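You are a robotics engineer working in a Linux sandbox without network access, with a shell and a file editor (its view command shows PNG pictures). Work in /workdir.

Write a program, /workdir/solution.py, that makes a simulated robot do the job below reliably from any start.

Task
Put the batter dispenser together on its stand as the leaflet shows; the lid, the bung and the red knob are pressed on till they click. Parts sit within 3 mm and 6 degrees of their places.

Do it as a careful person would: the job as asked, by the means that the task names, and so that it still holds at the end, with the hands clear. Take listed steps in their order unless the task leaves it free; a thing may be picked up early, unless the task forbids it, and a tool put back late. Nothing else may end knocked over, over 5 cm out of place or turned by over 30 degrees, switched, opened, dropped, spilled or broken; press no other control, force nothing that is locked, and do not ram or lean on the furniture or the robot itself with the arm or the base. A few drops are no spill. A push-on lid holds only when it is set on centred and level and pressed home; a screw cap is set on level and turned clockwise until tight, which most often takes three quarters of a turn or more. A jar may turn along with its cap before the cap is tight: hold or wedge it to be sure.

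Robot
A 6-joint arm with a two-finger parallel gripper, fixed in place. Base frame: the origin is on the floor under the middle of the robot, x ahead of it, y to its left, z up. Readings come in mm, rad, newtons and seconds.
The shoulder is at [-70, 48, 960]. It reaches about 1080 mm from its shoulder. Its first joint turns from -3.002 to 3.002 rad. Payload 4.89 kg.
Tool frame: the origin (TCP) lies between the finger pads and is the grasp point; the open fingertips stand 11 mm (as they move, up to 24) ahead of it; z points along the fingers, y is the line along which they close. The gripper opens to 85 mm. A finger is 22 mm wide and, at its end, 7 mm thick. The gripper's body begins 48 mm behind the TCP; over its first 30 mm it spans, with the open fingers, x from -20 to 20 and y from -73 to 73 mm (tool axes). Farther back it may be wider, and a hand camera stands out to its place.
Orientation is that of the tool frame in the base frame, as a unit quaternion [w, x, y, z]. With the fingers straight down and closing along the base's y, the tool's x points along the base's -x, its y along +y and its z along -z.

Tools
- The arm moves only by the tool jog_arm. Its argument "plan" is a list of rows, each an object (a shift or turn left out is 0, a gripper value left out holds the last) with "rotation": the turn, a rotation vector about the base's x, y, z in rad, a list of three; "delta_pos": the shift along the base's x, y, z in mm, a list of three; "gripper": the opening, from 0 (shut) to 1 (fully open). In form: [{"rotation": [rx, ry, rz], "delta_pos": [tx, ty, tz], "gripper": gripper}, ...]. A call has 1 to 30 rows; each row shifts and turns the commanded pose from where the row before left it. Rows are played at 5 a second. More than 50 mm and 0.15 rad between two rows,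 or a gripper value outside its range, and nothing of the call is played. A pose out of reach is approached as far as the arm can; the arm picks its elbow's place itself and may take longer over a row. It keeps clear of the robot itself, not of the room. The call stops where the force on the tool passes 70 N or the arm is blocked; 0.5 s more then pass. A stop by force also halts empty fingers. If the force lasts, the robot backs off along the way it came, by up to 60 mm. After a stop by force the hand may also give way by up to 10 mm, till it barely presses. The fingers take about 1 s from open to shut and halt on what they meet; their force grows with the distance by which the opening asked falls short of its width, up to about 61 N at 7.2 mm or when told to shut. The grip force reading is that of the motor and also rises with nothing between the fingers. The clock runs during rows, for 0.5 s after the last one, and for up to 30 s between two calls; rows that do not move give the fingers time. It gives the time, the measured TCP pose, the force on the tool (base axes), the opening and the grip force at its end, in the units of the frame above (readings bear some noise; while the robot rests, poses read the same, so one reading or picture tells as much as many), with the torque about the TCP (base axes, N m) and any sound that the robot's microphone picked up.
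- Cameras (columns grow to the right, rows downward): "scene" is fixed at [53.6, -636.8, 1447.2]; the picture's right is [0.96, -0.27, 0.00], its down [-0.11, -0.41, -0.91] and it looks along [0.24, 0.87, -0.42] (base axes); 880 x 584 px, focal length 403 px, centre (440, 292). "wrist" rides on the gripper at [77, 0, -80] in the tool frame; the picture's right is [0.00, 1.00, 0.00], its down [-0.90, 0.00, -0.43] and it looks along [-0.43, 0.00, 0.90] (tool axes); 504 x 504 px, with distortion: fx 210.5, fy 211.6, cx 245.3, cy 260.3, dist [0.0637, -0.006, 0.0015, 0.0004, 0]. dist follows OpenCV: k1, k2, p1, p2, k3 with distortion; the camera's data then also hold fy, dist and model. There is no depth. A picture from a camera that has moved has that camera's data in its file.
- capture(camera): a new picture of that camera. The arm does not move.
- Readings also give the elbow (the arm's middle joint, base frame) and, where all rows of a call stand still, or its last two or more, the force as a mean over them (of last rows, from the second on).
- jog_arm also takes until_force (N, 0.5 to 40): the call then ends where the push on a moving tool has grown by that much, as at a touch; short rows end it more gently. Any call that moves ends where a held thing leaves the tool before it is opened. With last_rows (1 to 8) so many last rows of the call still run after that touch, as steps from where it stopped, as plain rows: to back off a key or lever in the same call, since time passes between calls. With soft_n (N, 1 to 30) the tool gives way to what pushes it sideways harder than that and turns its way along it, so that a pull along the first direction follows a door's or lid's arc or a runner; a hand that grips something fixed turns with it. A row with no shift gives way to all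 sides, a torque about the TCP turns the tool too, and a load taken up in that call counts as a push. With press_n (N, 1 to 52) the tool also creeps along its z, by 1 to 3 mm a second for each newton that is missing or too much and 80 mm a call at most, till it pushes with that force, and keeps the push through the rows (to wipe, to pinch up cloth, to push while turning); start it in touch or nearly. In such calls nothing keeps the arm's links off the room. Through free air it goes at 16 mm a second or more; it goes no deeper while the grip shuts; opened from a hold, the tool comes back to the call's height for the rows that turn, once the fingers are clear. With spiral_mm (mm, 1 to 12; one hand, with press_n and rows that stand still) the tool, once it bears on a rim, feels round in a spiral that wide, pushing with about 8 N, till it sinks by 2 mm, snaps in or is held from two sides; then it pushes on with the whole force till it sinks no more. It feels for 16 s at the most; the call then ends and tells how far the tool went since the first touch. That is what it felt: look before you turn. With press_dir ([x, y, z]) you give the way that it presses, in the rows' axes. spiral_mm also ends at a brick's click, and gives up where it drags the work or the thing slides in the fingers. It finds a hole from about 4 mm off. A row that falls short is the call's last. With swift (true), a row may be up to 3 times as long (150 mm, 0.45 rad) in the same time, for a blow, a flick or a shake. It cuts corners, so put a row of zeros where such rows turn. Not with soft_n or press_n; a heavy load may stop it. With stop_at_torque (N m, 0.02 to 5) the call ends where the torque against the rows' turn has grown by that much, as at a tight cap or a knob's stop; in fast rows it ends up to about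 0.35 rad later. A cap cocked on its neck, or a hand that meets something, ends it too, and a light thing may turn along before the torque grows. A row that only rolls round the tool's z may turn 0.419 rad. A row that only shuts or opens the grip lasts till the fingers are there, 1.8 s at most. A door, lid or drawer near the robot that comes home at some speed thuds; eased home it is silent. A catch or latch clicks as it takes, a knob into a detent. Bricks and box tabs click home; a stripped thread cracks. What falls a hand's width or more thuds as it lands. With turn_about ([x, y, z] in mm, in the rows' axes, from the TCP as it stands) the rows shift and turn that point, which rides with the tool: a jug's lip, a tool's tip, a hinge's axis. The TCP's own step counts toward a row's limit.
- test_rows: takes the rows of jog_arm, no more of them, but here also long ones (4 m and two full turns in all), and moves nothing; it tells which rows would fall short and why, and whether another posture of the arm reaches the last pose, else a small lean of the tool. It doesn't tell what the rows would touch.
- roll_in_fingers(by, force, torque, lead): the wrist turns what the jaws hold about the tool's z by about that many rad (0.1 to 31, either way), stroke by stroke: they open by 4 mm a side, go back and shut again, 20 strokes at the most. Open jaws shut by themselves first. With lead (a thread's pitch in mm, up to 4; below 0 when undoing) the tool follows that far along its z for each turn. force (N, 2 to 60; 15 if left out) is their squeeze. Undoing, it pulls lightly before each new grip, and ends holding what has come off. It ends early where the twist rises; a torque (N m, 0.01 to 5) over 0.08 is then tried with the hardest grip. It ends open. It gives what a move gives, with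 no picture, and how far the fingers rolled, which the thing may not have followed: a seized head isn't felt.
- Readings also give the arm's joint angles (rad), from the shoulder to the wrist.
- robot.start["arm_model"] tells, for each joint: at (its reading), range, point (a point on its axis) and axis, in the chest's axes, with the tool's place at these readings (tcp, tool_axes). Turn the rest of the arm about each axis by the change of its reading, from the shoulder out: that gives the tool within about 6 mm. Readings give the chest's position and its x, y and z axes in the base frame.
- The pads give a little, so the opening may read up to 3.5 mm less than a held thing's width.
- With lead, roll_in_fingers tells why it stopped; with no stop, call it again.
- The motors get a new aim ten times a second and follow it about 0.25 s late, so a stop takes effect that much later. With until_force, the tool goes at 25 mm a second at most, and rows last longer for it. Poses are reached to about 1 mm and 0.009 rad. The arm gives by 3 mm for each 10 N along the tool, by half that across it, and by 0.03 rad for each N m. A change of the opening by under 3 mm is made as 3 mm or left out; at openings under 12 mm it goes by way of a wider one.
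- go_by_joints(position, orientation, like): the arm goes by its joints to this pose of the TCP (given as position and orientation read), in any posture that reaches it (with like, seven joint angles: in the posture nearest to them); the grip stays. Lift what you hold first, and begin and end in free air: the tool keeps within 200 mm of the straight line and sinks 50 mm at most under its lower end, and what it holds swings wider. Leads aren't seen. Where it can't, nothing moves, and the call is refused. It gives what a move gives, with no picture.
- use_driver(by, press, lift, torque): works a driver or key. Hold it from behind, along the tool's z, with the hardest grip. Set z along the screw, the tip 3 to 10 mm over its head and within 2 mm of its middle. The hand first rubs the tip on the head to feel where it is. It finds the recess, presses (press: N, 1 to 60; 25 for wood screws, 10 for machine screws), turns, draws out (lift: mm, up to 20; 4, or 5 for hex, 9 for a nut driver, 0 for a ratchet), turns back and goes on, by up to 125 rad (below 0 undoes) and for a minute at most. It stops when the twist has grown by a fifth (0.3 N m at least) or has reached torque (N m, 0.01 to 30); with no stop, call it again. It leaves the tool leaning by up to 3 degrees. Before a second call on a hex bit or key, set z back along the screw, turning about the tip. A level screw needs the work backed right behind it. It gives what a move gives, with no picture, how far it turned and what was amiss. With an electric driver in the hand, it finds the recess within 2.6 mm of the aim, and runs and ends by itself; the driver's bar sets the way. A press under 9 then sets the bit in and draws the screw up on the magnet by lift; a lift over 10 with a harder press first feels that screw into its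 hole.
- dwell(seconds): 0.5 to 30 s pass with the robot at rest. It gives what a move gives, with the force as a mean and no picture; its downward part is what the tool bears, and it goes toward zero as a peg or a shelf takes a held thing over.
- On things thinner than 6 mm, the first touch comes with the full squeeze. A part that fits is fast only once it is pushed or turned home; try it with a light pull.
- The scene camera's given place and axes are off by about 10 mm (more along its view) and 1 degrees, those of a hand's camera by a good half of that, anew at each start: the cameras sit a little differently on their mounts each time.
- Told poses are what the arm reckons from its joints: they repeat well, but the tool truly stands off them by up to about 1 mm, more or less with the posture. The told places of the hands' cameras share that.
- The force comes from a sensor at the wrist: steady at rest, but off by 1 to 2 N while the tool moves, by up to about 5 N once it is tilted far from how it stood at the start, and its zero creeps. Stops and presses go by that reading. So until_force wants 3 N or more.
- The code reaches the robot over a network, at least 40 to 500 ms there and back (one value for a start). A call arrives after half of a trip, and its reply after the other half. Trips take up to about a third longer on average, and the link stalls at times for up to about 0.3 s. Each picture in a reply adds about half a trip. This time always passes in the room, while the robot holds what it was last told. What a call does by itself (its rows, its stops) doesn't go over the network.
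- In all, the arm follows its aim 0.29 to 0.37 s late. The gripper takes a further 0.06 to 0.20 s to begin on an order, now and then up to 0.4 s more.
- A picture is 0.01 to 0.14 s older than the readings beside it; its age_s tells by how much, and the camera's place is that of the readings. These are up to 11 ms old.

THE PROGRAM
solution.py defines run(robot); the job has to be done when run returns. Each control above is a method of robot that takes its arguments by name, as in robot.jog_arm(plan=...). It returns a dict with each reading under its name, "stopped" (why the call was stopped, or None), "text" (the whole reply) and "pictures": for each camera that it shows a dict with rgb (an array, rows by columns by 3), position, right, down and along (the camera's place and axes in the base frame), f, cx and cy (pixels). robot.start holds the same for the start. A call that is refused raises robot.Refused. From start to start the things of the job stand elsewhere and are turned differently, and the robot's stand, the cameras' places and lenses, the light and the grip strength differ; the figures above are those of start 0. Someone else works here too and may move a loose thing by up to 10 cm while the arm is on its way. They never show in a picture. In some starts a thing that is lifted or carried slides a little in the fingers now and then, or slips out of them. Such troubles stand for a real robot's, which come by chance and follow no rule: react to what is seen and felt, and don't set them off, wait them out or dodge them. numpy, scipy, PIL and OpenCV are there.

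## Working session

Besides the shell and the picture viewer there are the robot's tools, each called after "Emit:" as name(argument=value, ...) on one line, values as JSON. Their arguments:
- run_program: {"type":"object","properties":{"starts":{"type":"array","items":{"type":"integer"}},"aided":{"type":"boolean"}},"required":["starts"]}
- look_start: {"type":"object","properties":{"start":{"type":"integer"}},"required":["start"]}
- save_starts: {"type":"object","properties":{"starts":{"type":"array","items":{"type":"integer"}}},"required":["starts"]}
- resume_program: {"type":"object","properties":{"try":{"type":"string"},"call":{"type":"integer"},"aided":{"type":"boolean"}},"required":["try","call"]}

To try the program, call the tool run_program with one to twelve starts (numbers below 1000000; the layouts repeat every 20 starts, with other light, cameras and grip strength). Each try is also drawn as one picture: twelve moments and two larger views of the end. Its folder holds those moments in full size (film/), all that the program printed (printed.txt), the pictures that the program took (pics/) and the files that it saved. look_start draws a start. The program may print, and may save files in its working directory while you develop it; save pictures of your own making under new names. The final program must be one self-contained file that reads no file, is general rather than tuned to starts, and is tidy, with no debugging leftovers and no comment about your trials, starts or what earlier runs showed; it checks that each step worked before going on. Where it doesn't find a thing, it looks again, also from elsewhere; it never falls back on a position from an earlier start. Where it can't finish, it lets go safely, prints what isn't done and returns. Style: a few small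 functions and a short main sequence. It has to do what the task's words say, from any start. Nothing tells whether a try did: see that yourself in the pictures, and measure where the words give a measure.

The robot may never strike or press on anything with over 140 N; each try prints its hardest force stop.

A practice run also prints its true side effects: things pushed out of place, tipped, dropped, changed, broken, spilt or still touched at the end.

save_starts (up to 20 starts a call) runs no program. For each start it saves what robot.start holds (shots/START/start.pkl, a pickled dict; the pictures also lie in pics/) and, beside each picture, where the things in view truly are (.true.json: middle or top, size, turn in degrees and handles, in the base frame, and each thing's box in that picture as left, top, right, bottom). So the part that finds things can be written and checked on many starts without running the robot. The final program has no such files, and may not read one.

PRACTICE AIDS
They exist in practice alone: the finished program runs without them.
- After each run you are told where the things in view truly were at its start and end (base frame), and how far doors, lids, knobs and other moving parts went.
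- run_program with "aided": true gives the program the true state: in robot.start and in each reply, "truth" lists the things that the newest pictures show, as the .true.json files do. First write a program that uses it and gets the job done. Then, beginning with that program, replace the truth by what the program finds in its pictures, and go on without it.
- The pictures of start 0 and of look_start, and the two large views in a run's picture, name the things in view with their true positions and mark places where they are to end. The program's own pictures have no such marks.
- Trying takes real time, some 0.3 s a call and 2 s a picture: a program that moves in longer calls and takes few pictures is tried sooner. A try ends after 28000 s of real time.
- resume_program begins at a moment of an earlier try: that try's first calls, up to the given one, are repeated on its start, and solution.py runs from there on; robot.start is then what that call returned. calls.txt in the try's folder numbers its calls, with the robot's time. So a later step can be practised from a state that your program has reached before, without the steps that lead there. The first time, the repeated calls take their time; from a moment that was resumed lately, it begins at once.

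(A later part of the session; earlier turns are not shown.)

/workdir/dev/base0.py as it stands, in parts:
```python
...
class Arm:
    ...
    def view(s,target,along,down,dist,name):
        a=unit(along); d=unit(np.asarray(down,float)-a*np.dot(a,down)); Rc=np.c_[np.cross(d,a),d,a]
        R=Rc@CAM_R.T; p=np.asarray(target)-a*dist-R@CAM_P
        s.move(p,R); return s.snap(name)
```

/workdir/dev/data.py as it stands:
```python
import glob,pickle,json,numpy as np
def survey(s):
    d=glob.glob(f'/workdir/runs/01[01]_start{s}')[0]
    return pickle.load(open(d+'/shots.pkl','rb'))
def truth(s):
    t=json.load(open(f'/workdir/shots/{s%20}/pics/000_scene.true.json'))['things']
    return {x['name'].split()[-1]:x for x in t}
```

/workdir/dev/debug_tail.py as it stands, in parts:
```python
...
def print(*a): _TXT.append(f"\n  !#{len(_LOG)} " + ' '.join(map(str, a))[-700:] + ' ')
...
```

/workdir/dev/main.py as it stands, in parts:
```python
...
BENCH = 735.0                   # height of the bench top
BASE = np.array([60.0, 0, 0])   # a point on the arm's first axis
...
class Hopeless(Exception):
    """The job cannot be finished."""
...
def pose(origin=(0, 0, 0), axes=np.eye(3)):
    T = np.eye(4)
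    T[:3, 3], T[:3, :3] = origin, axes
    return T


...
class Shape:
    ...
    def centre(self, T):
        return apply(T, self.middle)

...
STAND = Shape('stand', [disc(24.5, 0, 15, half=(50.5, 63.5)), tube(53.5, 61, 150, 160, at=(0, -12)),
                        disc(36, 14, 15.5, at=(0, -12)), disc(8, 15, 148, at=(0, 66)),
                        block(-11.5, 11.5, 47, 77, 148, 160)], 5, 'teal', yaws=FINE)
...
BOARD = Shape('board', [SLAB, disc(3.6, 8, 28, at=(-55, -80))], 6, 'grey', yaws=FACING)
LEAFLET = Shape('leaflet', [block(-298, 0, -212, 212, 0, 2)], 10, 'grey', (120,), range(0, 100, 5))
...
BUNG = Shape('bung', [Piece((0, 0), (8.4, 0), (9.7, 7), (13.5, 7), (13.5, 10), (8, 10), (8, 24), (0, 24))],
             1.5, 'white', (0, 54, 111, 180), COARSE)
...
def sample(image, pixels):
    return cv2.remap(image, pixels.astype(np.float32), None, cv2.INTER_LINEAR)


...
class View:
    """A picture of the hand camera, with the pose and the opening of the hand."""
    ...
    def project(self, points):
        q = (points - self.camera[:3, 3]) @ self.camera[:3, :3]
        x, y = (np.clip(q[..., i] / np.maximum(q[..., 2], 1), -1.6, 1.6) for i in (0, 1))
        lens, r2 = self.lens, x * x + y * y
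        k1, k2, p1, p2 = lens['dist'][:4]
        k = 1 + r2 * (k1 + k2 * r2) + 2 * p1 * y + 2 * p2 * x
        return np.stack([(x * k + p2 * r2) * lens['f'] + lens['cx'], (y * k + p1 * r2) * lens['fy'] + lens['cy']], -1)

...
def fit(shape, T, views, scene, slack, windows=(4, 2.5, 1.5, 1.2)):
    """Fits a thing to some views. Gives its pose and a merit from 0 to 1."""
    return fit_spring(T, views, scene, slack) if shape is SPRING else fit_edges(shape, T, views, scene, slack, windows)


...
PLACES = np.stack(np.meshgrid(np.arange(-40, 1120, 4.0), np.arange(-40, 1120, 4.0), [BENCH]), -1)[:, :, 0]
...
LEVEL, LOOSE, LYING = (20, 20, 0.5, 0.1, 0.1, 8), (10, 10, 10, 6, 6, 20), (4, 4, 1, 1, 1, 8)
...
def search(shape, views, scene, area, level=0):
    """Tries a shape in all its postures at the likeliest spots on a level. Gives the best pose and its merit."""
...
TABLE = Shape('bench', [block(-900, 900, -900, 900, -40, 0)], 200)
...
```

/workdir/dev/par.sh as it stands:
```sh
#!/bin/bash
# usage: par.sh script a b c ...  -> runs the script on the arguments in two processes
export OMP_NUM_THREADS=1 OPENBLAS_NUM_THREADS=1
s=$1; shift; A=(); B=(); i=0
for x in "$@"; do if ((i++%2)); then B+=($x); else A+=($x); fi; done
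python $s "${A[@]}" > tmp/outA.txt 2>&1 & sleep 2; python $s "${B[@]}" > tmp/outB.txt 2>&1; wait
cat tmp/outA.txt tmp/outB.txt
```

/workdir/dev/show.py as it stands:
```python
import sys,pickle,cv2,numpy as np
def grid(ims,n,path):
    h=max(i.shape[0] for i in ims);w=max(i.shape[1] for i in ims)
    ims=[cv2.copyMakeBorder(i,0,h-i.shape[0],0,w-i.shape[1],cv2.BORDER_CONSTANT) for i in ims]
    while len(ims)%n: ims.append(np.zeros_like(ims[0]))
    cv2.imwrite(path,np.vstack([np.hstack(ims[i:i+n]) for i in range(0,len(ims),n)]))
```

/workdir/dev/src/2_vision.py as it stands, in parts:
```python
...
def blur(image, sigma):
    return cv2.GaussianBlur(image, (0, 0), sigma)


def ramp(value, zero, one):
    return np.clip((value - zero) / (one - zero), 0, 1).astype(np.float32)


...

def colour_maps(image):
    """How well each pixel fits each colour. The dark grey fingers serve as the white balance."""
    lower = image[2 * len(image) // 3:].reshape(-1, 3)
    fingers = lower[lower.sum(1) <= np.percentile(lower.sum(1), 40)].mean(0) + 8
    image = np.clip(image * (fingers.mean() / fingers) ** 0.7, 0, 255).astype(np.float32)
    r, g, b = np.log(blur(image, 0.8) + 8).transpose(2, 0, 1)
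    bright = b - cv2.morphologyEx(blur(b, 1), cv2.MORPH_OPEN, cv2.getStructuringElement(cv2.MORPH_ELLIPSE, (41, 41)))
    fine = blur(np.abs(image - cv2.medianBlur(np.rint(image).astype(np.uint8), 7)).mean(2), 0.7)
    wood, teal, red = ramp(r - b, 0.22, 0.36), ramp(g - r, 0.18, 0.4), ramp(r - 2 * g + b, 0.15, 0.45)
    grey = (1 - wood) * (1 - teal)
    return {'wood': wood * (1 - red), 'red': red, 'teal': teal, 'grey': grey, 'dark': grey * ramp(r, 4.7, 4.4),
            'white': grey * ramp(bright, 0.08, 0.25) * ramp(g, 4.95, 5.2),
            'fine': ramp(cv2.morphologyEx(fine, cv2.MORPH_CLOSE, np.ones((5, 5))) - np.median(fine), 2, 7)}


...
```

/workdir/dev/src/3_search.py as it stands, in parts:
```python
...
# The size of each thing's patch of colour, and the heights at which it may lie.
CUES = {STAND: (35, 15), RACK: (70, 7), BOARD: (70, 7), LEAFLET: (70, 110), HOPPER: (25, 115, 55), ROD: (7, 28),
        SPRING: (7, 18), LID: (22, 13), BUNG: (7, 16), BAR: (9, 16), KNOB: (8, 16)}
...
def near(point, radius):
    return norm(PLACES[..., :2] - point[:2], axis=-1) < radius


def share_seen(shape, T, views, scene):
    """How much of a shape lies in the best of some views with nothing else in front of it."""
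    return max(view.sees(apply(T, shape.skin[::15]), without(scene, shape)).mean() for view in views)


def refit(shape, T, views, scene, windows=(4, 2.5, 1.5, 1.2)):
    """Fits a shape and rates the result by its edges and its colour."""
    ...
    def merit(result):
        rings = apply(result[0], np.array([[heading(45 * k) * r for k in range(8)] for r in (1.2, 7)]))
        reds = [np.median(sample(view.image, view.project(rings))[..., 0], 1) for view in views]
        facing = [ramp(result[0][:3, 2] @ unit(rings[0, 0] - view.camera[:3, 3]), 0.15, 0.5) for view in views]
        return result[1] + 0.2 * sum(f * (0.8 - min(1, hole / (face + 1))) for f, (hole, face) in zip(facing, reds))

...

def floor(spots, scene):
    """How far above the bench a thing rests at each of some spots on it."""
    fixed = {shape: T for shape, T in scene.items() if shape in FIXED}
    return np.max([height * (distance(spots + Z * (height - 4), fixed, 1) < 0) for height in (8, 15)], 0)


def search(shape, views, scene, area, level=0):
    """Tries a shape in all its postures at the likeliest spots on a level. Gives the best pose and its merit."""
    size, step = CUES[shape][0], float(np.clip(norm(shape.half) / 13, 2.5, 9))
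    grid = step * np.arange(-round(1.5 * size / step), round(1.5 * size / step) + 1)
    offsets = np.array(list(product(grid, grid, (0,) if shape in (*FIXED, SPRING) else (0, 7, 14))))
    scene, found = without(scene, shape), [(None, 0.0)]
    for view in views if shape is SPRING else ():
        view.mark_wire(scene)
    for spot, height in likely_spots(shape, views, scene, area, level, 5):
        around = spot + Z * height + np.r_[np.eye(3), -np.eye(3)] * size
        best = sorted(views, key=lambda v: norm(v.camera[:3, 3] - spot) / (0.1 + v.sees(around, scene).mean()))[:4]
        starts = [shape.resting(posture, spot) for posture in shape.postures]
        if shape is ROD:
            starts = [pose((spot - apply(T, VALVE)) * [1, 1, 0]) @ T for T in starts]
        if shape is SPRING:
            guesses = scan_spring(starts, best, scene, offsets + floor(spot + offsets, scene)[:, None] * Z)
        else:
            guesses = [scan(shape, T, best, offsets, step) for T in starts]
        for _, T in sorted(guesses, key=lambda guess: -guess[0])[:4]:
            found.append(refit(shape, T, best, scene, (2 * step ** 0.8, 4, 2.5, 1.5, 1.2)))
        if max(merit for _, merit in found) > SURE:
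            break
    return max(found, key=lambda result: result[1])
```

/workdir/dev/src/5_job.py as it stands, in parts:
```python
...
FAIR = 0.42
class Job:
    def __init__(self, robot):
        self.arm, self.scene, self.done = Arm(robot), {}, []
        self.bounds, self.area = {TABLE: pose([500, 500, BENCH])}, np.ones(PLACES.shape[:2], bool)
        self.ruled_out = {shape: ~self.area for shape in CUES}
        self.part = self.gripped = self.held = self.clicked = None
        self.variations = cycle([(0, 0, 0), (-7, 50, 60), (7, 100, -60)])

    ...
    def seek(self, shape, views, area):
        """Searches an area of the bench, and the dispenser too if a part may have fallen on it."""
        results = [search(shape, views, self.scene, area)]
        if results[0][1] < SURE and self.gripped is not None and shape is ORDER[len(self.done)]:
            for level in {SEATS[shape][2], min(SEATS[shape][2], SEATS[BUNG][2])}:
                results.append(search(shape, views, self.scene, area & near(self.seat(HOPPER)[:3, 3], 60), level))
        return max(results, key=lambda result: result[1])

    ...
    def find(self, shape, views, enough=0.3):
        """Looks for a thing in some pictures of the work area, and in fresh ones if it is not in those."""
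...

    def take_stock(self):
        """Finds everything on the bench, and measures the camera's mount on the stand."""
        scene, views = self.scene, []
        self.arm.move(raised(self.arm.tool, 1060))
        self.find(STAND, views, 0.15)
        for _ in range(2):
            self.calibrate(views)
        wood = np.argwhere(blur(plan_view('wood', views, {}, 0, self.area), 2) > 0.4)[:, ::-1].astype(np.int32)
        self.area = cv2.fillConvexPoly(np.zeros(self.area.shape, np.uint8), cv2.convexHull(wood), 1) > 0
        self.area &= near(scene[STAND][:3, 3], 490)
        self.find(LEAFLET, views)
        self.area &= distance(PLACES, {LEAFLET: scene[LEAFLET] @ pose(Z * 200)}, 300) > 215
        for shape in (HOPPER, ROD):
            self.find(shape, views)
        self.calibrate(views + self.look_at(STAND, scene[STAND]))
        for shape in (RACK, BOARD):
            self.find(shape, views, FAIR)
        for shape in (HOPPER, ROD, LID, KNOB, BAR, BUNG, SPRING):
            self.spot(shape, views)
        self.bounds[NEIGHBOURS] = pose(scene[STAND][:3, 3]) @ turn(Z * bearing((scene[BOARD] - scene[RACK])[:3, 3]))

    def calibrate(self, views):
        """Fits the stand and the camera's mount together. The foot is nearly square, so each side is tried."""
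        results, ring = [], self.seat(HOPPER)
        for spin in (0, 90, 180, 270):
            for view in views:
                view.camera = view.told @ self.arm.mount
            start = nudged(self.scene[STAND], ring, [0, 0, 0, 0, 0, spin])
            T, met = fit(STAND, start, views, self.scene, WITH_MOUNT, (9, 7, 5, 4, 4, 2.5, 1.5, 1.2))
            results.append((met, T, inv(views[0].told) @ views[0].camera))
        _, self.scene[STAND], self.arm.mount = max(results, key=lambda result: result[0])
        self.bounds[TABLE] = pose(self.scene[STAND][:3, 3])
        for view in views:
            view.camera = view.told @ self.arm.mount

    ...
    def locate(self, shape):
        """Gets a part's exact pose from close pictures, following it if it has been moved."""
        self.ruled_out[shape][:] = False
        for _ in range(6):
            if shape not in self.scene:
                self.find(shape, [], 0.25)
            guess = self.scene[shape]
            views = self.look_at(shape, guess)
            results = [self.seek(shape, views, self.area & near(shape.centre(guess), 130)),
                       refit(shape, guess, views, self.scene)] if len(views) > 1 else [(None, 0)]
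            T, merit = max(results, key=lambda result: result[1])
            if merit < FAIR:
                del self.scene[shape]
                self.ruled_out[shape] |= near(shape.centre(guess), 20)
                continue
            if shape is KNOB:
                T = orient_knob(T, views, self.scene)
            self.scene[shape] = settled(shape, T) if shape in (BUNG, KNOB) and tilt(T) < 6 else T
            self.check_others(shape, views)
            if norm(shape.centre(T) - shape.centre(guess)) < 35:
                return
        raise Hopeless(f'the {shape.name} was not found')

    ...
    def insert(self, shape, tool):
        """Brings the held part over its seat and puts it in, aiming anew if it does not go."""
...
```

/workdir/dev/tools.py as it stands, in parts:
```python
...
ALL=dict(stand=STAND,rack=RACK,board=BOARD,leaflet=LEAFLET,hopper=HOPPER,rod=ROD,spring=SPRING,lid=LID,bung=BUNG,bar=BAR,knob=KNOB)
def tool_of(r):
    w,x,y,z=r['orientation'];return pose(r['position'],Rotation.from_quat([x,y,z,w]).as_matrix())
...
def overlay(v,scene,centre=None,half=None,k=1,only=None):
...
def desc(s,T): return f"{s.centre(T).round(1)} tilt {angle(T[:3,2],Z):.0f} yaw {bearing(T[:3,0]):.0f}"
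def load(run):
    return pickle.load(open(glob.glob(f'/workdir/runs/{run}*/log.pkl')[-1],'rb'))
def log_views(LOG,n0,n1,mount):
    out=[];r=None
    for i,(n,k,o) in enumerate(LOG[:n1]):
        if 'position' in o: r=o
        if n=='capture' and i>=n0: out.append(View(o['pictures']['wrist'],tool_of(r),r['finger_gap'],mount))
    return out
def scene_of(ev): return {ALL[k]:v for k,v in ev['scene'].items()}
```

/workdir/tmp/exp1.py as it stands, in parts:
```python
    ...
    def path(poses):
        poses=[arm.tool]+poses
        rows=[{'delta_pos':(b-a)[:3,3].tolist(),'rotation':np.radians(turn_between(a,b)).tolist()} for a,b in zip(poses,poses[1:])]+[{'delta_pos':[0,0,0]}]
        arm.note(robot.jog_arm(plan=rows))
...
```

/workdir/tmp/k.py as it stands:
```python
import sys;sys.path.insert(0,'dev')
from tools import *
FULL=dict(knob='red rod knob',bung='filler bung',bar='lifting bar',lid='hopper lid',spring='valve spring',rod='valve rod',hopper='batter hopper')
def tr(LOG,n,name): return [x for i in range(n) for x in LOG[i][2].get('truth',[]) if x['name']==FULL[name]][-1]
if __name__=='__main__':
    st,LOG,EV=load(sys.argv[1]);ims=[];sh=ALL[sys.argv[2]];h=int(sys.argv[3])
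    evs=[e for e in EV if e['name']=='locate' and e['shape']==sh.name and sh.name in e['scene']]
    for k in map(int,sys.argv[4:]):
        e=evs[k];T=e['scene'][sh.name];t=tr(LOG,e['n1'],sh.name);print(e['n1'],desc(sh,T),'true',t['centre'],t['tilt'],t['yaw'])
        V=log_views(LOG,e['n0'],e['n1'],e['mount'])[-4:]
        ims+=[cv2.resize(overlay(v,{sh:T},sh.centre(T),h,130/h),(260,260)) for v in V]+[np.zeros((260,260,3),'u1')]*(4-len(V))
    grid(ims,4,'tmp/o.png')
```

```bash
cd /workdir && python - <<'E'
p='dev/src/3_search.py';s=open(p).read()
s=s.replace("STAND: (35, 15)","STAND: (65, 15)")
open(p,'w').write(s)
p='dev/src/5_job.py';s=open(p).read()
s=s.replace("self.bounds, self.area = {TABLE: pose([500, 500, BENCH])}, np.ones(PLACES.shape[:2], bool)\n        self.ruled_out = {shape: ~self.area for shape in CUES}",
"self.bounds, self.area = {TABLE: pose([500, 500, BENCH])}, near(BASE, 1150)\n        self.ruled_out = {shape: ~self.area for shape in CUES}")
s=s.replace('''        self.find(STAND, views, 0.15)
        for _ in range(2):
            self.calibrate(views)
''','''        self.find_stand(views)
''')
s=s.replace('''    def take_stock(self):
        """Finds everything on the bench, and measures the camera's mount on the stand."""
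''','''    def find_stand(self, views):
        """Finds the stand. Only once the camera's mount is fitted with it does it show whether it is the stand."""
        for _ in range(3):
            self.find(STAND, views, 0.15)
            self.calibrate(views)
            if self.calibrate(views) > FAIR:
                return
            del self.scene[STAND]
            self.arm.mount = np.eye(4)
            views[:] = self.survey()
        raise Hopeless('the stand was not found')

    def take_stock(self):
        """Finds everything on the bench."""
''')
s=s.replace('''        """Fits the stand and the camera's mount together. The foot is nearly square, so each side is tried."""''',
'''        """Fits the stand and the camera's mount together, each way round of the foot. Gives the fit's merit."""''')
s=s.replace("        _, self.scene[STAND], self.arm.mount = max(results","        met, self.scene[STAND], self.arm.mount = max(results")
s=s.replace('''            view.camera = view.told @ self.arm.mount

    def review''','''            view.camera = view.told @ self.arm.mount
        return met

    def review''')
open(p,'w').write(s)
E
cat > tmp/st.py <<'E'
import sys;sys.path.insert(0,'dev');sys.path.insert(0,'tmp')
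from tools import *
from k import FULL
class R: pass
for run in sys.argv[1:]:
    st,LOG,EV=load(run)
    r=R();r.start=st;job=Job(r)
    caps=[i for i,l in enumerate(LOG) if l[0]=='capture']
    V=log_views(LOG,0,13,np.eye(4));W=log_views(LOG,13,caps[9]+1,np.eye(4))
    if run.endswith('134'): W=[]
    def truth(n): 
        l=[x for i in range(caps[9]+1) for x in LOG[i][2].get('truth',[]) if x['name']==n]
        return l and l[-1]
    out=[]
    job.arm.move=lambda *a,**k:True
    def survey():
        if out: out.append('AGAIN')
        return list(V)
    job.survey=survey;job.look_at=lambda *a:W
    sk=job.seek
    def seek(sh,*a):
        T,m=sk(sh,*a);t=truth(FULL.get(sh.name,{'stand':'dispenser stand'}.get(sh.name,sh.name)))
        out.append(f"{sh.name[:3]}{m*100:.0f}"+(f"(e{e:.0f})" if t and T is not None and (e:=norm((sh.centre(T)-t['centre'])[:2]))>6 else ''));return T,m
    job.seek=seek;cal=job.calibrate
    def c(v): m=cal(v);out.append(f"cal{m*100:.0f}");return m
    job.calibrate=c
    try: job.take_stock()
    except Exception as e: out.append(repr(e))
    print(run[-3:],*out,flush=True)
E
dev/par.sh tmp/st.py $(ls runs | grep -E '^02[56]')
```

```text
103 sta30(e13) cal45 cal70 lea59(e83) hop57 rod70 cal68 rac64 boa73 hop60 rod74 lid59 kno90 bar78 bun77 spr35
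109 sta45 cal69 cal69 lea85(e19) hop56 rod74 cal65 rac65 boa66 hop59 rod76 lid68 kno80 bar75 bun76 spr47
121 sta53(e7) cal73 cal73 lea78(e18) hop59 rod74 cal70 rac65 boa75 hop64 rod78 lid70 kno89 bar75 bun71 spr66
126 sta40 cal71 cal71 lea66(e86) hop58 rod77 cal67 rac63 boa80 hop60 rod80 lid60 kno83 bar78 bun47 spr48
131 sta43(e9) cal73 cal73 lea71(e85) hop61 rod77 cal68 rac63 boa78 hop62 rod79 lid64 kno91 bar54(e10) bun76 spr50
134 sta27(e10) cal68 cal68 lea84(e18) hop52 rod72 cal68 rac65 boa73 hop53 rod74 lid59 kno76 bar66 bun73 spr46
136 sta51(e7) cal70 cal70 lea91(e19) hop64 rod76 cal68 rac69 boa72 hop66 rod78 lid68 kno89 bar81 bun75 spr45
138 sta56 cal75 cal75 lea83(e18) hop59 rod78 cal71 rac63 boa79 hop62 rod79 lid65 kno91 bar65 bun81 spr48
106 sta48(e11) cal77 cal77 lea64(e82) hop62 rod81 cal74 rac68 boa84 hop65 rod83 lid69 kno90 bar83 bun77 spr56
111 sta36(e12) cal60 cal74 lea85(e18) hop68 rod82 cal71 rac73 boa79 hop68 rod83 lid69 kno91 bar81 bun82 spr63
123 sta44 cal76 cal76 lea87(e19) hop66 rod77 cal74 rac70 boa75 hop69 rod79 lid65 kno92 bar84 bun78 spr46
128 sta27 cal69 cal69 lea67(e41) hop56 rod67 cal66 rac57 boa73 hop59 rod69 lid61 kno82 bar50 bun75 spr44
132 sta48(e7) cal66 cal66 lea70(e16) hop47 rod64 cal63 rac59 boa82 hop55 rod70 lid61 kno86 bar63 bun79 spr54
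135 sta57 cal75 cal76 lea86(e17) hop62 rod73 cal73 rac68 boa83 hop66 rod78 lid68 kno75 bar80 bun83 spr58
137 sta63 cal73 cal73 lea59(e119) hop63 rod76 cal71 rac71 boa80 hop68 rod81 lid73 kno86 bar80 bun62 spr56
139 sta71 cal76 cal76 lea74(e20) hop67 rod78 cal74 rac69 boa74 hop70 rod82 lid69 kno91 bar61(e9) bun85 spr54
```

```bash
cd /workdir && cat > tmp/a.py <<'E'
import sys;sys.path.insert(0,'dev');sys.path.insert(0,'tmp')
from tools import *
ims=[]
for run in ('025_start103','026_start137','026_start131'):
    st,LOG,EV=load(run)
    e=[e for e in EV if e['shape']=='hopper'][-1]
    V=log_views(LOG,0,13,e['mount']);sc=scene_of(e)
    t=[x for i in range(13) for x in LOG[i][2].get('truth',[]) if x['name']=='leaflet'][-1]
    print(t['centre'],t['yaw'],desc(LEAFLET,sc[LEAFLET]),(inv(sc[LEAFLET])@[*t['centre'],1]).round())
    ims+=[cv2.resize(overlay(v,sc,only=[LEAFLET]),(380,380)) for v in V[1:5]]
grid(ims,4,'tmp/o.png')
E
python tmp/a.py
```

```text
[775.0, 733.0, 868.0] -47.0 [761.8 719.6 864.2] tilt 120 yaw -137 [-162.    1.   15.    1.]
[613.0, 822.0, 868.0] -30.0 [705.2 746.3 864.7] tilt 120 yaw -120 [-162.  118.   16.    1.]
[742.0, 710.0, 868.0] -62.0 [685.6 773.6 864.7] tilt 120 yaw -152 [-162.  -83.   17.    1.]
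```

View /workdir/tmp/o.png

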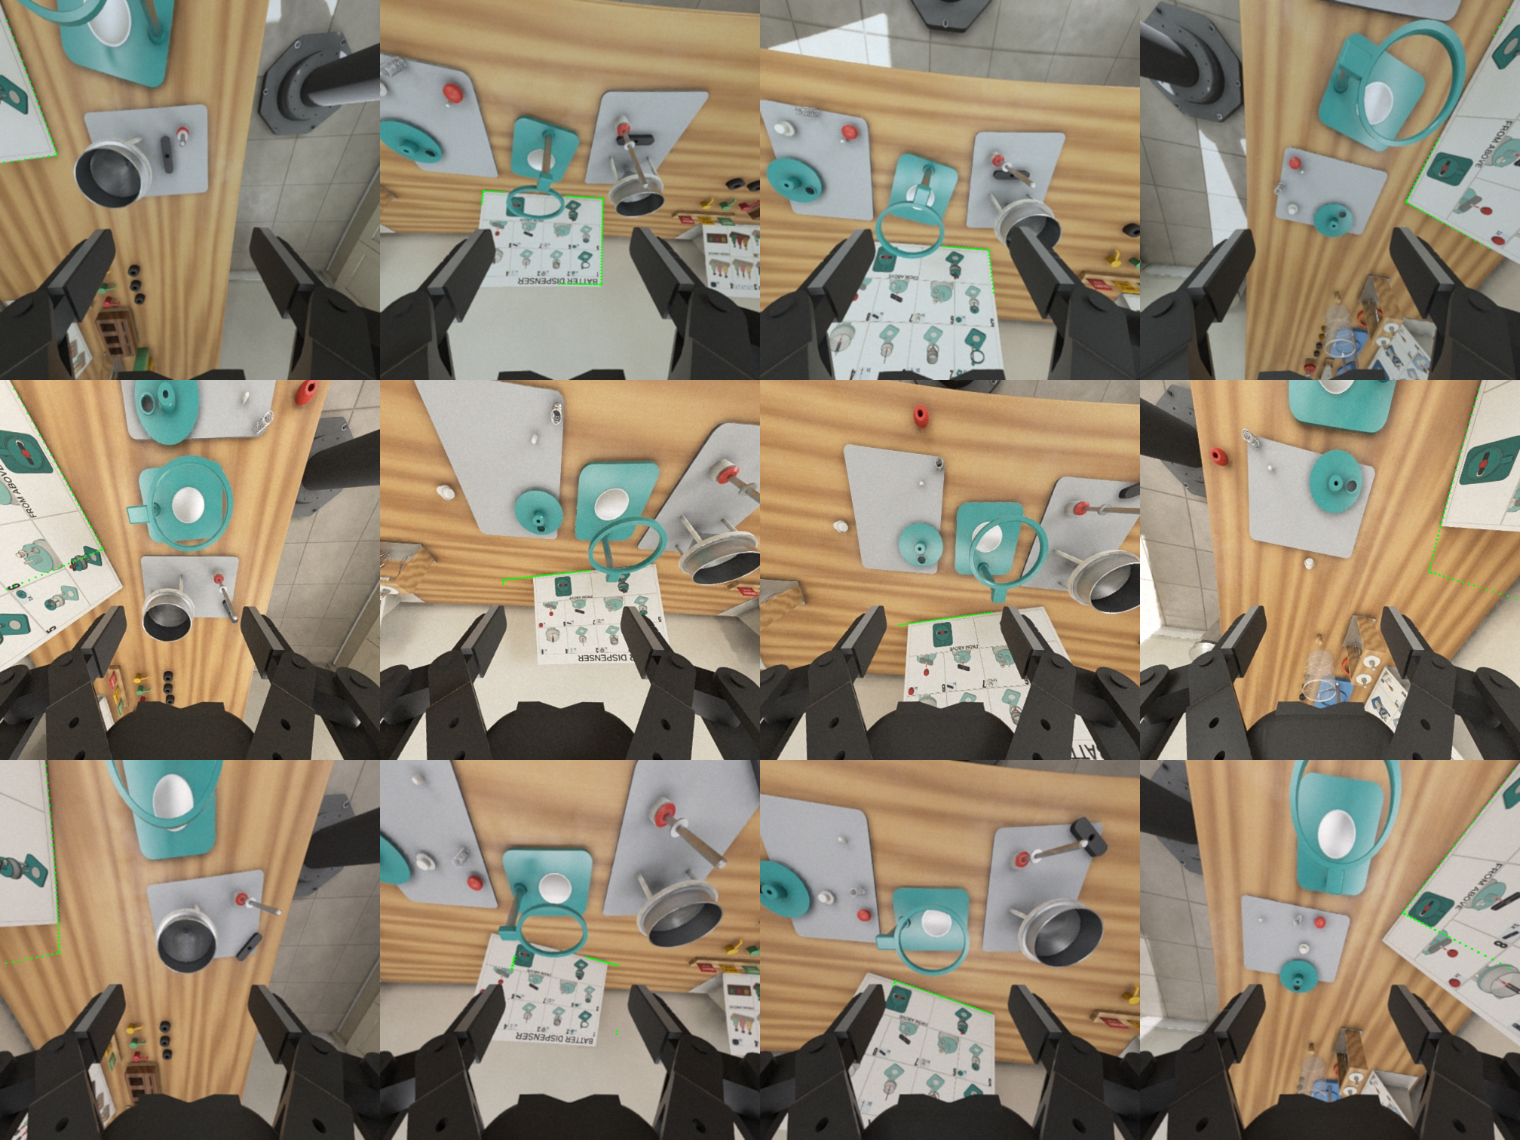

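```bash
cd /workdir && python - <<'E'
p='dev/src/3_search.py';s=open(p).read()
s=s.replace('''def floor(spots, scene):''','''def align_leaflet(T, views, scene):
    """The leaflet's long lower edge fits at many places: it is slid along that until its sides fit too."""
    starts = [T @ pose(Y * shift) for shift in range(-160, 161, 16)]
    return best_of(refit(LEAFLET, start, views, scene, (8, 4, 2.5, 1.5)) for start in starts)[0]


def floor(spots, scene):''')
s=s.replace('''def share_seen(''','''def best_of(results):
    """The best of some pairs of a pose and its merit."""
    return max(results, key=lambda result: result[1])


def share_seen(''')
s=s.replace("    return max(found, key=lambda result: result[1])","    return best_of(found)")
open(p,'w').write(s)
p='dev/src/5_job.py';s=open(p).read()
s=s.replace('''        self.find(LEAFLET, views)
''','''        self.find(LEAFLET, views)
        scene[LEAFLET] = align_leaflet(scene[LEAFLET], views, scene)
''')
s=s.replace("return max(results, key=lambda result: result[1])","return best_of(results)").replace("T, merit = max(results, key=lambda result: result[1])","T, merit = best_of(results)")
open(p,'w').write(s)
E
sed -i "s/    print(run\[-3:\],\*out,flush=True)/    print(run[-3:],*out,(inv(job.scene[LEAFLET])@[*truth('leaflet')['centre'],1])[:3].round(),flush=True)/" tmp/st.py
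dev/par.sh tmp/st.py $(ls runs | grep -E '^02[56]') | sed 's/hop.*\[/[/'
```

```text
103 sta30(e13) cal45 cal70 lea59(e83) [-162.    1.   15.]
109 sta45 cal69 cal69 lea85(e19) [-161.    1.   15.]
121 sta53(e7) cal73 cal73 lea78(e18) [-160.   -3.   16.]
126 sta40 cal71 cal71 lea66(e86) [-161.   -2.   16.]
131 sta43(e9) cal73 cal73 lea71(e85) [-162.   -1.   17.]
134 sta27(e10) cal68 cal68 lea84(e18) [-160.    0.   16.]
136 sta51(e7) cal70 cal70 lea91(e19) [-161.   -2.   15.]
138 sta56 cal75 cal75 lea83(e18) [-160.    2.   15.]
106 sta48(e11) cal77 cal77 lea64(e82) [-161.    2.   15.]
111 sta36(e12) cal60 cal74 lea85(e18) [-161.   -1.   16.]
123 sta44 cal76 cal76 lea87(e19) [-161.    1.   16.]
128 sta27 cal69 cal69 lea67(e41) [-162.   -1.   16.]
132 sta48(e7) cal66 cal66 lea70(e16) [-160.    1.   14.]
135 sta57 cal75 cal76 lea86(e17) [-160.   -2.   14.]
137 sta63 cal73 cal73 lea59(e119) [-161.   -0.   16.]
139 sta71 cal76 cal76 lea74(e20) [-162.   -2.   16.]
```

```bash
cd /workdir && cat > tmp/a.py <<'E'
import sys;sys.path.insert(0,'dev');sys.path.insert(0,'tmp')
from tools import *
from k import tr
st,LOG,EV=load('026_start126');ims=[]
for e in EV:
    if e['shape']=='bung' and e['n0']>165 and e['n0']<290:
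        t=tr(LOG,e['n1'],'bung');print(e['name'],e['n0'],e['n1'],'bung' in e['scene'] and desc(BUNG,e['scene']['bung']),t['centre'],t['tilt'])
e=[e for e in EV if e['name']=='set_down'][-1]
V=log_views(LOG,e['n1'],e['n1']+12,e['mount'])[:4];t=tr(LOG,e['n1']+12,'bung')
ims+=[cv2.resize(overlay(v,scene_of(e),t['centre'],40,4.5),(360,360)) for v in V]
ims+=[cv2.resize(overlay(v,{},t['centre'],100,1.8),(360,360)) for v in V]
grid(ims,4,'tmp/o.png')
sc=scene_of(e);print(search(BUNG,V,sc,near(np.array(t['centre']),130))[1],refit(BUNG,sc[BUNG],V,sc)[1],fit(BUNG,sc[BUNG],V,sc,LOOSE)[1])
print((inv(sc[BOARD])@[*t['centre'],1]).round())
E
python tmp/a.py
```

```text
locate 169 177 [592.2 176.  747.5] tilt 110 yaw 38 [593.0, 175.0, 747.0] 111
check_hold 185 185 False [592.0, 175.0, 791.0] 111
pick 177 185 False [592.0, 175.0, 791.0] 111
check_hold 186 186 False [691.0, 242.0, 801.0] 55
set_down 185 190 [692.8 241.1 757.4] tilt 54 yaw -179 [693.0, 241.0, 757.0] 53
spot 221 221 [657.8 183.5 739.8] tilt 48 yaw 89 [693.0, 241.0, 757.0] 53
spot 243 243 [386.  774.  739.6] tilt 41 yaw -95 [693.0, 241.0, 757.0] 53
spot 266 266 [214.5 619.9 740.5] tilt 33 yaw 0 [693.0, 241.0, 757.0] 53
spot 288 288 False [693.0, 241.0, 757.0] 53
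locate 190 422 False [693.0, 241.0, 757.0] 53
assemble 169 422 False [693.0, 241.0, 757.0] 53
0.38105304775028825 0.38021740153869427 0.6067664803095967
[ 71. -50.  22.   1.]
```

View /workdir/tmp/o.png

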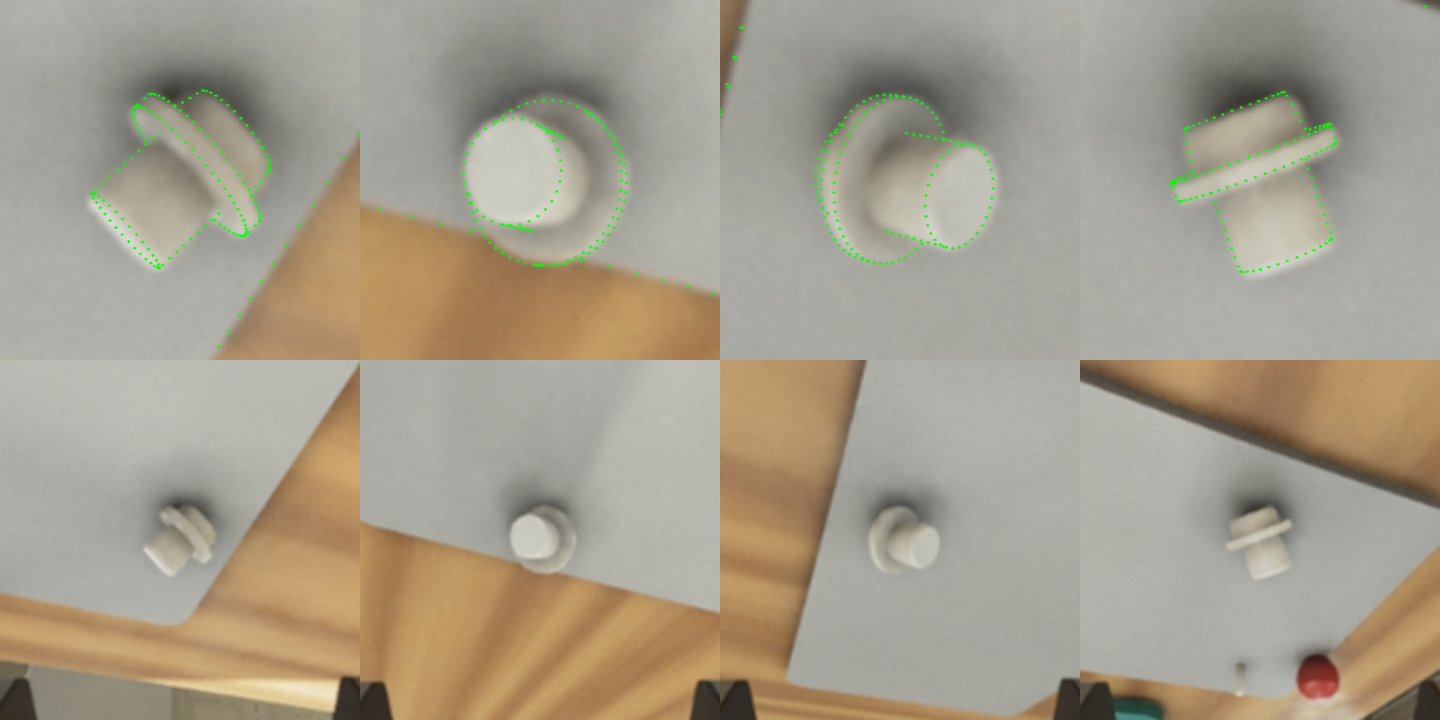

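```bash
cd /workdir && cat > tmp/cache.py <<'E'
# small caches of the views of each locate event
import sys;sys.path.insert(0,'dev');sys.path.insert(0,'tmp')
from tools import *
from k import tr
os.makedirs('cache',exist_ok=True)
for run in sys.argv[1:]:
    st,LOG,EV=load(run);out=[]
    def raw(n0,n1):
        o=[];r=None
        for i,(n,k,x) in enumerate(LOG[:n1]):
            if 'position' in x: r=x
            if n=='capture' and i>=n0: o.append((x['pictures']['wrist'],tool_of(r),r['finger_gap']))
        return o
    for i,e in enumerate(EV):
        if e['name']=='locate':
            v=raw(e['n0'],e['n1']);ok=e['shape'] in e['scene']
            if not v: continue
            out.append(dict(e,views=v[-4:] if ok else v[:4],true=tr(LOG,e['n1'],e['shape']),before=EV[i-1]['scene']))
    first=[e for e in EV if e['name']=='spot' and e['shape']=='spring']
    if first:
        e=first[0];pickle.dump(dict(locs=out,survey=dict(e,views=raw(0,13),true={n:tr(LOG,e['n1'],n) for n in ('bung','spring','knob','bar','lid')})),open(f'cache/{run}.pkl','wb'))
E
dev/par.sh tmp/cache.py $(ls runs | grep -E '^02[56]'); du -sh cache
cat > tmp/wh.py <<'E'
import sys;sys.path.insert(0,'dev');sys.path.insert(0,'tmp')
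from tools import *
for run in sys.argv[1:]:
    C=pickle.load(open(run,'rb'));out=[]
    for e in [C['survey']]+[e for e in C['locs'] if e['shape']=='bung']:
        V=[View(*v,e['mount']) for v in e['views']];sc=scene_of(e);t=e['true'].get('bung',e['true']);c=np.array(t['centre'])
        area=np.unpackbits(e['area'])[:PLACES[...,0].size].reshape(PLACES.shape[:2])>0
        if e is not C['survey']: area&=near(c,130)
        T,m=search(BUNG,V,sc,area);F,f=search(BUNG,V,sc,area&~near(c,30))
        err=norm(BUNG.centre(T)-c) if T is not None else -1
        out.append(f"{m*100:.0f}{'' if 0<=err<3 else f'(e{err:.0f})'}/{f*100:.0f}")
    print(run[-7:-4],*out,flush=True)
E
dev/par.sh tmp/wh.py cache/*.pkl
```

```text
376M	cache
103 76/32
109 76/29
121 71/34 66/13 52/11 25(e5)/9
126 48/30 62/13 38/11
131 76/31 43/0
135 83/45 71/15
137 62/37 72/9 61/7 67/11 67/12 57/10 68/10 67/9
139 85/39 77/13
106 76/36
111 82/37
123 78/45 70/19
128 75/44 65/13
132 79/37 63/7
136 75/36 69/8
138 81(e3)/39 70/17
```

```bash
cd /workdir && cat > tmp/a.py <<'E'
import sys;sys.path.insert(0,'dev');sys.path.insert(0,'tmp')
from tools import *
ims=[]
def crop(im,v,c,h=45): 
    o=np.round(v.project(np.array(c)[None])[0])-h;k=2
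    return cv2.warpAffine(im,np.array([[k,0,-o[0]*k],[0,k,-o[1]*k]],float),(2*h*k,)*2)
for run,k in (('026_start121',-1),('026_start126',-1),('026_start131',0),('026_start137',4),('026_start139',0)):
    C=pickle.load(open(f'cache/{run}.pkl','rb'));e=[e for e in C['locs'] if e['shape']=='bung'][k]
    V=[View(*v,e['mount']) for v in e['views']];c=e['true']['centre'];row=[]
    for v in (V*2)[:4]:
        row+=[crop(np.clip(v.image[:,:,::-1],0,255).astype('u1'),v,c),crop(np.dstack([v.colours['white']*255]*3).astype('u1'),v,c)]
    p=V[0].project(np.array([np.array(c)+Z*8,np.array(c)+[30,0,-12]]));print(run,len(V),sample(V[0].image,p[None]).round().tolist())
    ims+=row
grid(ims,8,'tmp/o.png')
E
python tmp/a.py
```

```text
026_start121 4 [[[202.0, 189.0, 173.0], [152.0, 144.0, 133.0]]]
026_start126 4 [[[140.0, 135.0, 120.0], [139.0, 139.0, 133.0]]]
026_start131 4 [[[174.0, 169.0, 167.0], [135.0, 134.0, 138.0]]]
026_start137 4 [[[117.0, 108.0, 93.0], [145.0, 142.0, 136.0]]]
026_start139 4 [[[188.0, 185.0, 168.0], [141.0, 138.0, 124.0]]]
```

View /workdir/tmp/o.png

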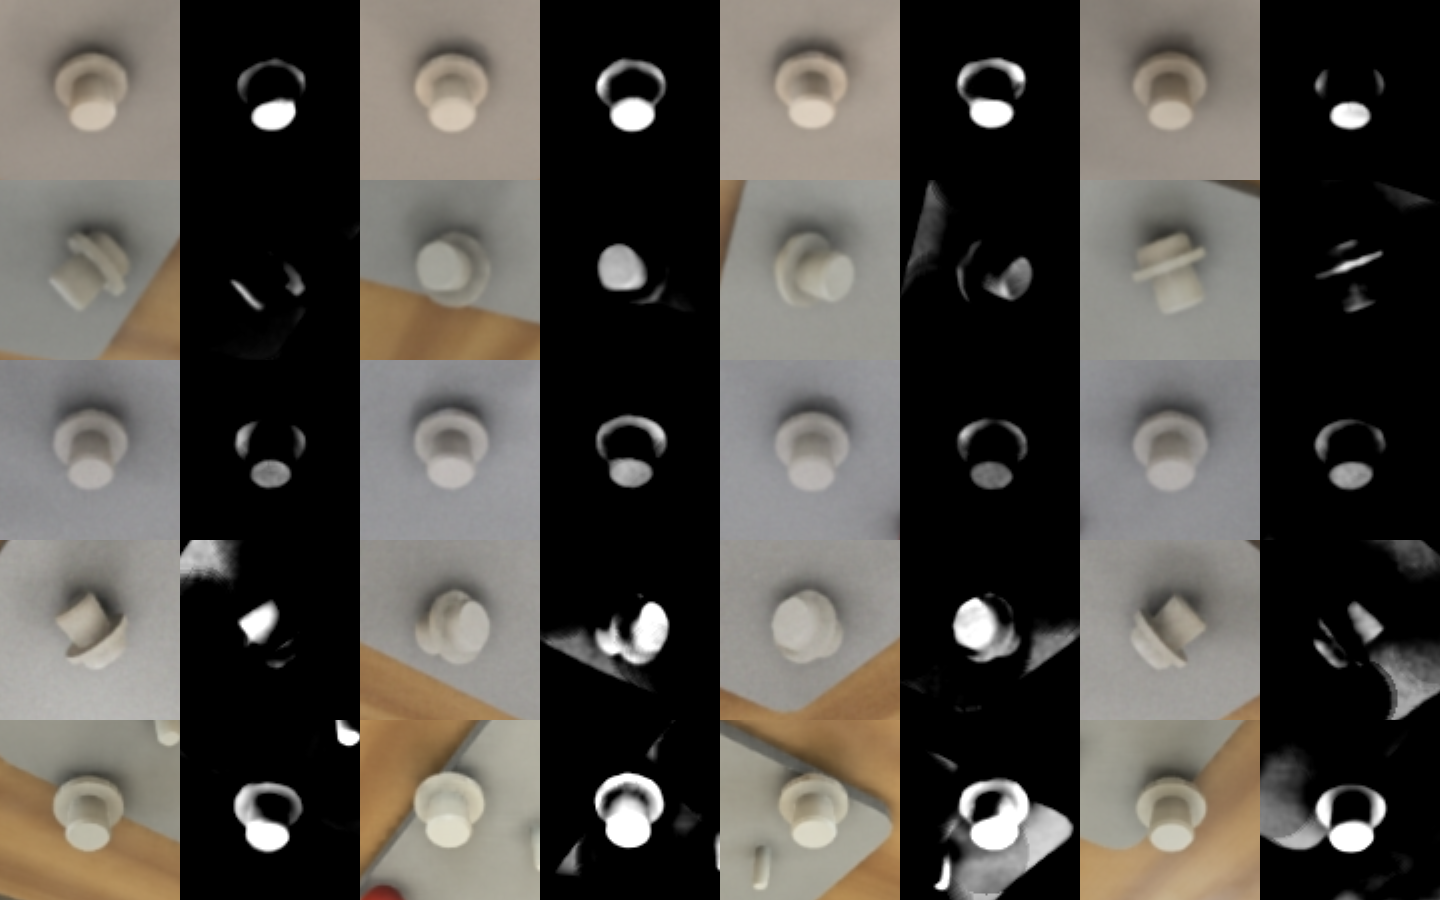

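```bash
cd /workdir && python - <<'E'
p='dev/src/2_vision.py';s=open(p).read()
s=s.replace('''def colour_maps(image):''','''def excess(image):
    """By how much small patches stand above their surroundings."""
    return image - cv2.morphologyEx(blur(image, 1), cv2.MORPH_OPEN, cv2.getStructuringElement(cv2.MORPH_ELLIPSE, (41, 41)))


def colour_maps(image):''')
s=s.replace('''    bright = b - cv2.morphologyEx(blur(b, 1), cv2.MORPH_OPEN, cv2.getStructuringElement(cv2.MORPH_ELLIPSE, (41, 41)))
''','''    bright = ramp(excess(b), 0.08, 0.25) * ramp(g, 4.95, 5.2)
    creamy = ramp(excess(r - b), 0.03, 0.08) * ramp(g, 4.5, 4.8)
''')
s=s.replace("'white': grey * ramp(bright, 0.08, 0.25) * ramp(g, 4.95, 5.2),","'white': grey * np.maximum(bright, creamy),")
open(p,'w').write(s)
E
python tmp/a.py >/dev/null; dev/par.sh tmp/wh.py cache/*.pkl
```

```text
103 76/30
109 76/30
121 71/34 66/13 59/12 69/12
126 48/31 67/16 61/14
131 76/31 67/15
135 83/34 71/17
137 61/35 72/16 71/13 69/15 67/16 63/13 68/16 73/14
139 85/39 77/13
106 76/36
111 82/65
123 78/45 73/16
128 75/46 65/15
132 79/36 63/18
136 75/37 69/12
138 80(e3)/36 71/17
```

View /workdir/tmp/o.png

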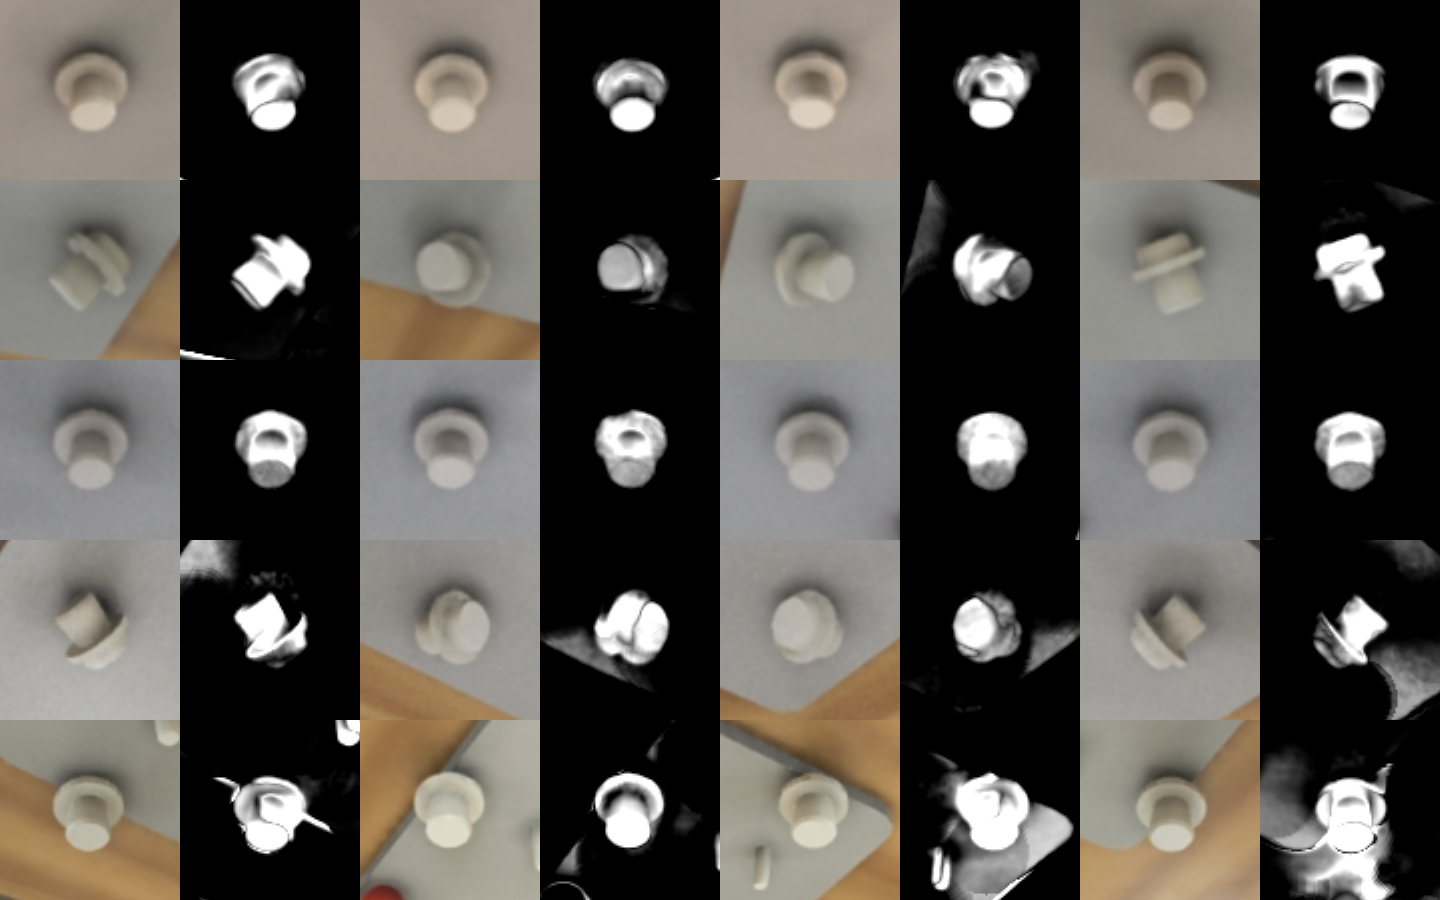

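```bash
cd /workdir; cat > tmp/wh2.py <<'E'
import sys;sys.path.insert(0,'dev');sys.path.insert(0,'tmp')
from tools import *
for run in sys.argv[1:]:
    C=pickle.load(open(run,'rb'));out=[]
    for e in C['locs']:
        if e['shape']=='bung' or e['shape'] not in e['scene']: continue
        sh=ALL[e['shape']];V=[View(*v,e['mount']) for v in e['views']];sc=scene_of(e);c=np.array(e['true']['centre'])
        area=np.unpackbits(e['area'])[:PLACES[...,0].size].reshape(PLACES.shape[:2])>0
        area&=near(c,130)
        T,m=search(sh,V,sc,area);F,f=search(sh,V,sc,area&~near(c,norm(sh.half)+25))
        err=norm(sh.centre(T)-c) if T is not None else -1
        if F is not None and norm(sh.centre(F)-c)<5: f=0
        out.append(f"{sh.name[:3]}{m*100:.0f}{'' if 0<=err<3 else f'(e{err:.0f})'}/{f*100:.0f}")
    print(run[-7:-4],*out,flush=True)
E
timeout 570 dev/par.sh tmp/wh2.py cache/026*.pkl || cat tmp/outA.txt tmp/outB.txt
```

```text
121 hop60/0 rod70/0 spr75/3 lid63/0 bar68/15 kno67/0
126 hop56/0 rod65/0 spr65/2 lid62/0
131 hop62/0 rod69/0 spr71/0 lid64/0 bar69/24 kno72/0
135 hop65/0 rod71/0 rod33(e5)/0 spr77/13 lid63/15 bar72/28 kno66/0 kno77/0
137 hop62/0 rod75/0 spr79/3 lid68/14 bar76/28 kno75/0 kno56/0 kno77/0
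139 hop68/0 rod79/0 spr80/2 spr83/2 lid74/0 bar85/34 kno82/0
123 hop64/0 rod76/0 spr77/13 lid68/0 bar76/19 bar79/23 kno78/0
128 hop54/0 rod64/0 spr47/4 lid61/0 bar57/20 bar74/15 kno77/0
132 hop54/0 rod62/0 spr65/4 lid58/15 bar67/26 kno78/0
136 hop64/0 rod69/0 spr76/9 lid68/13 bar77/13 kno73/0
138 hop59/0 rod77/0 spr78/4 lid67/21 bar76/40 kno73/0
```

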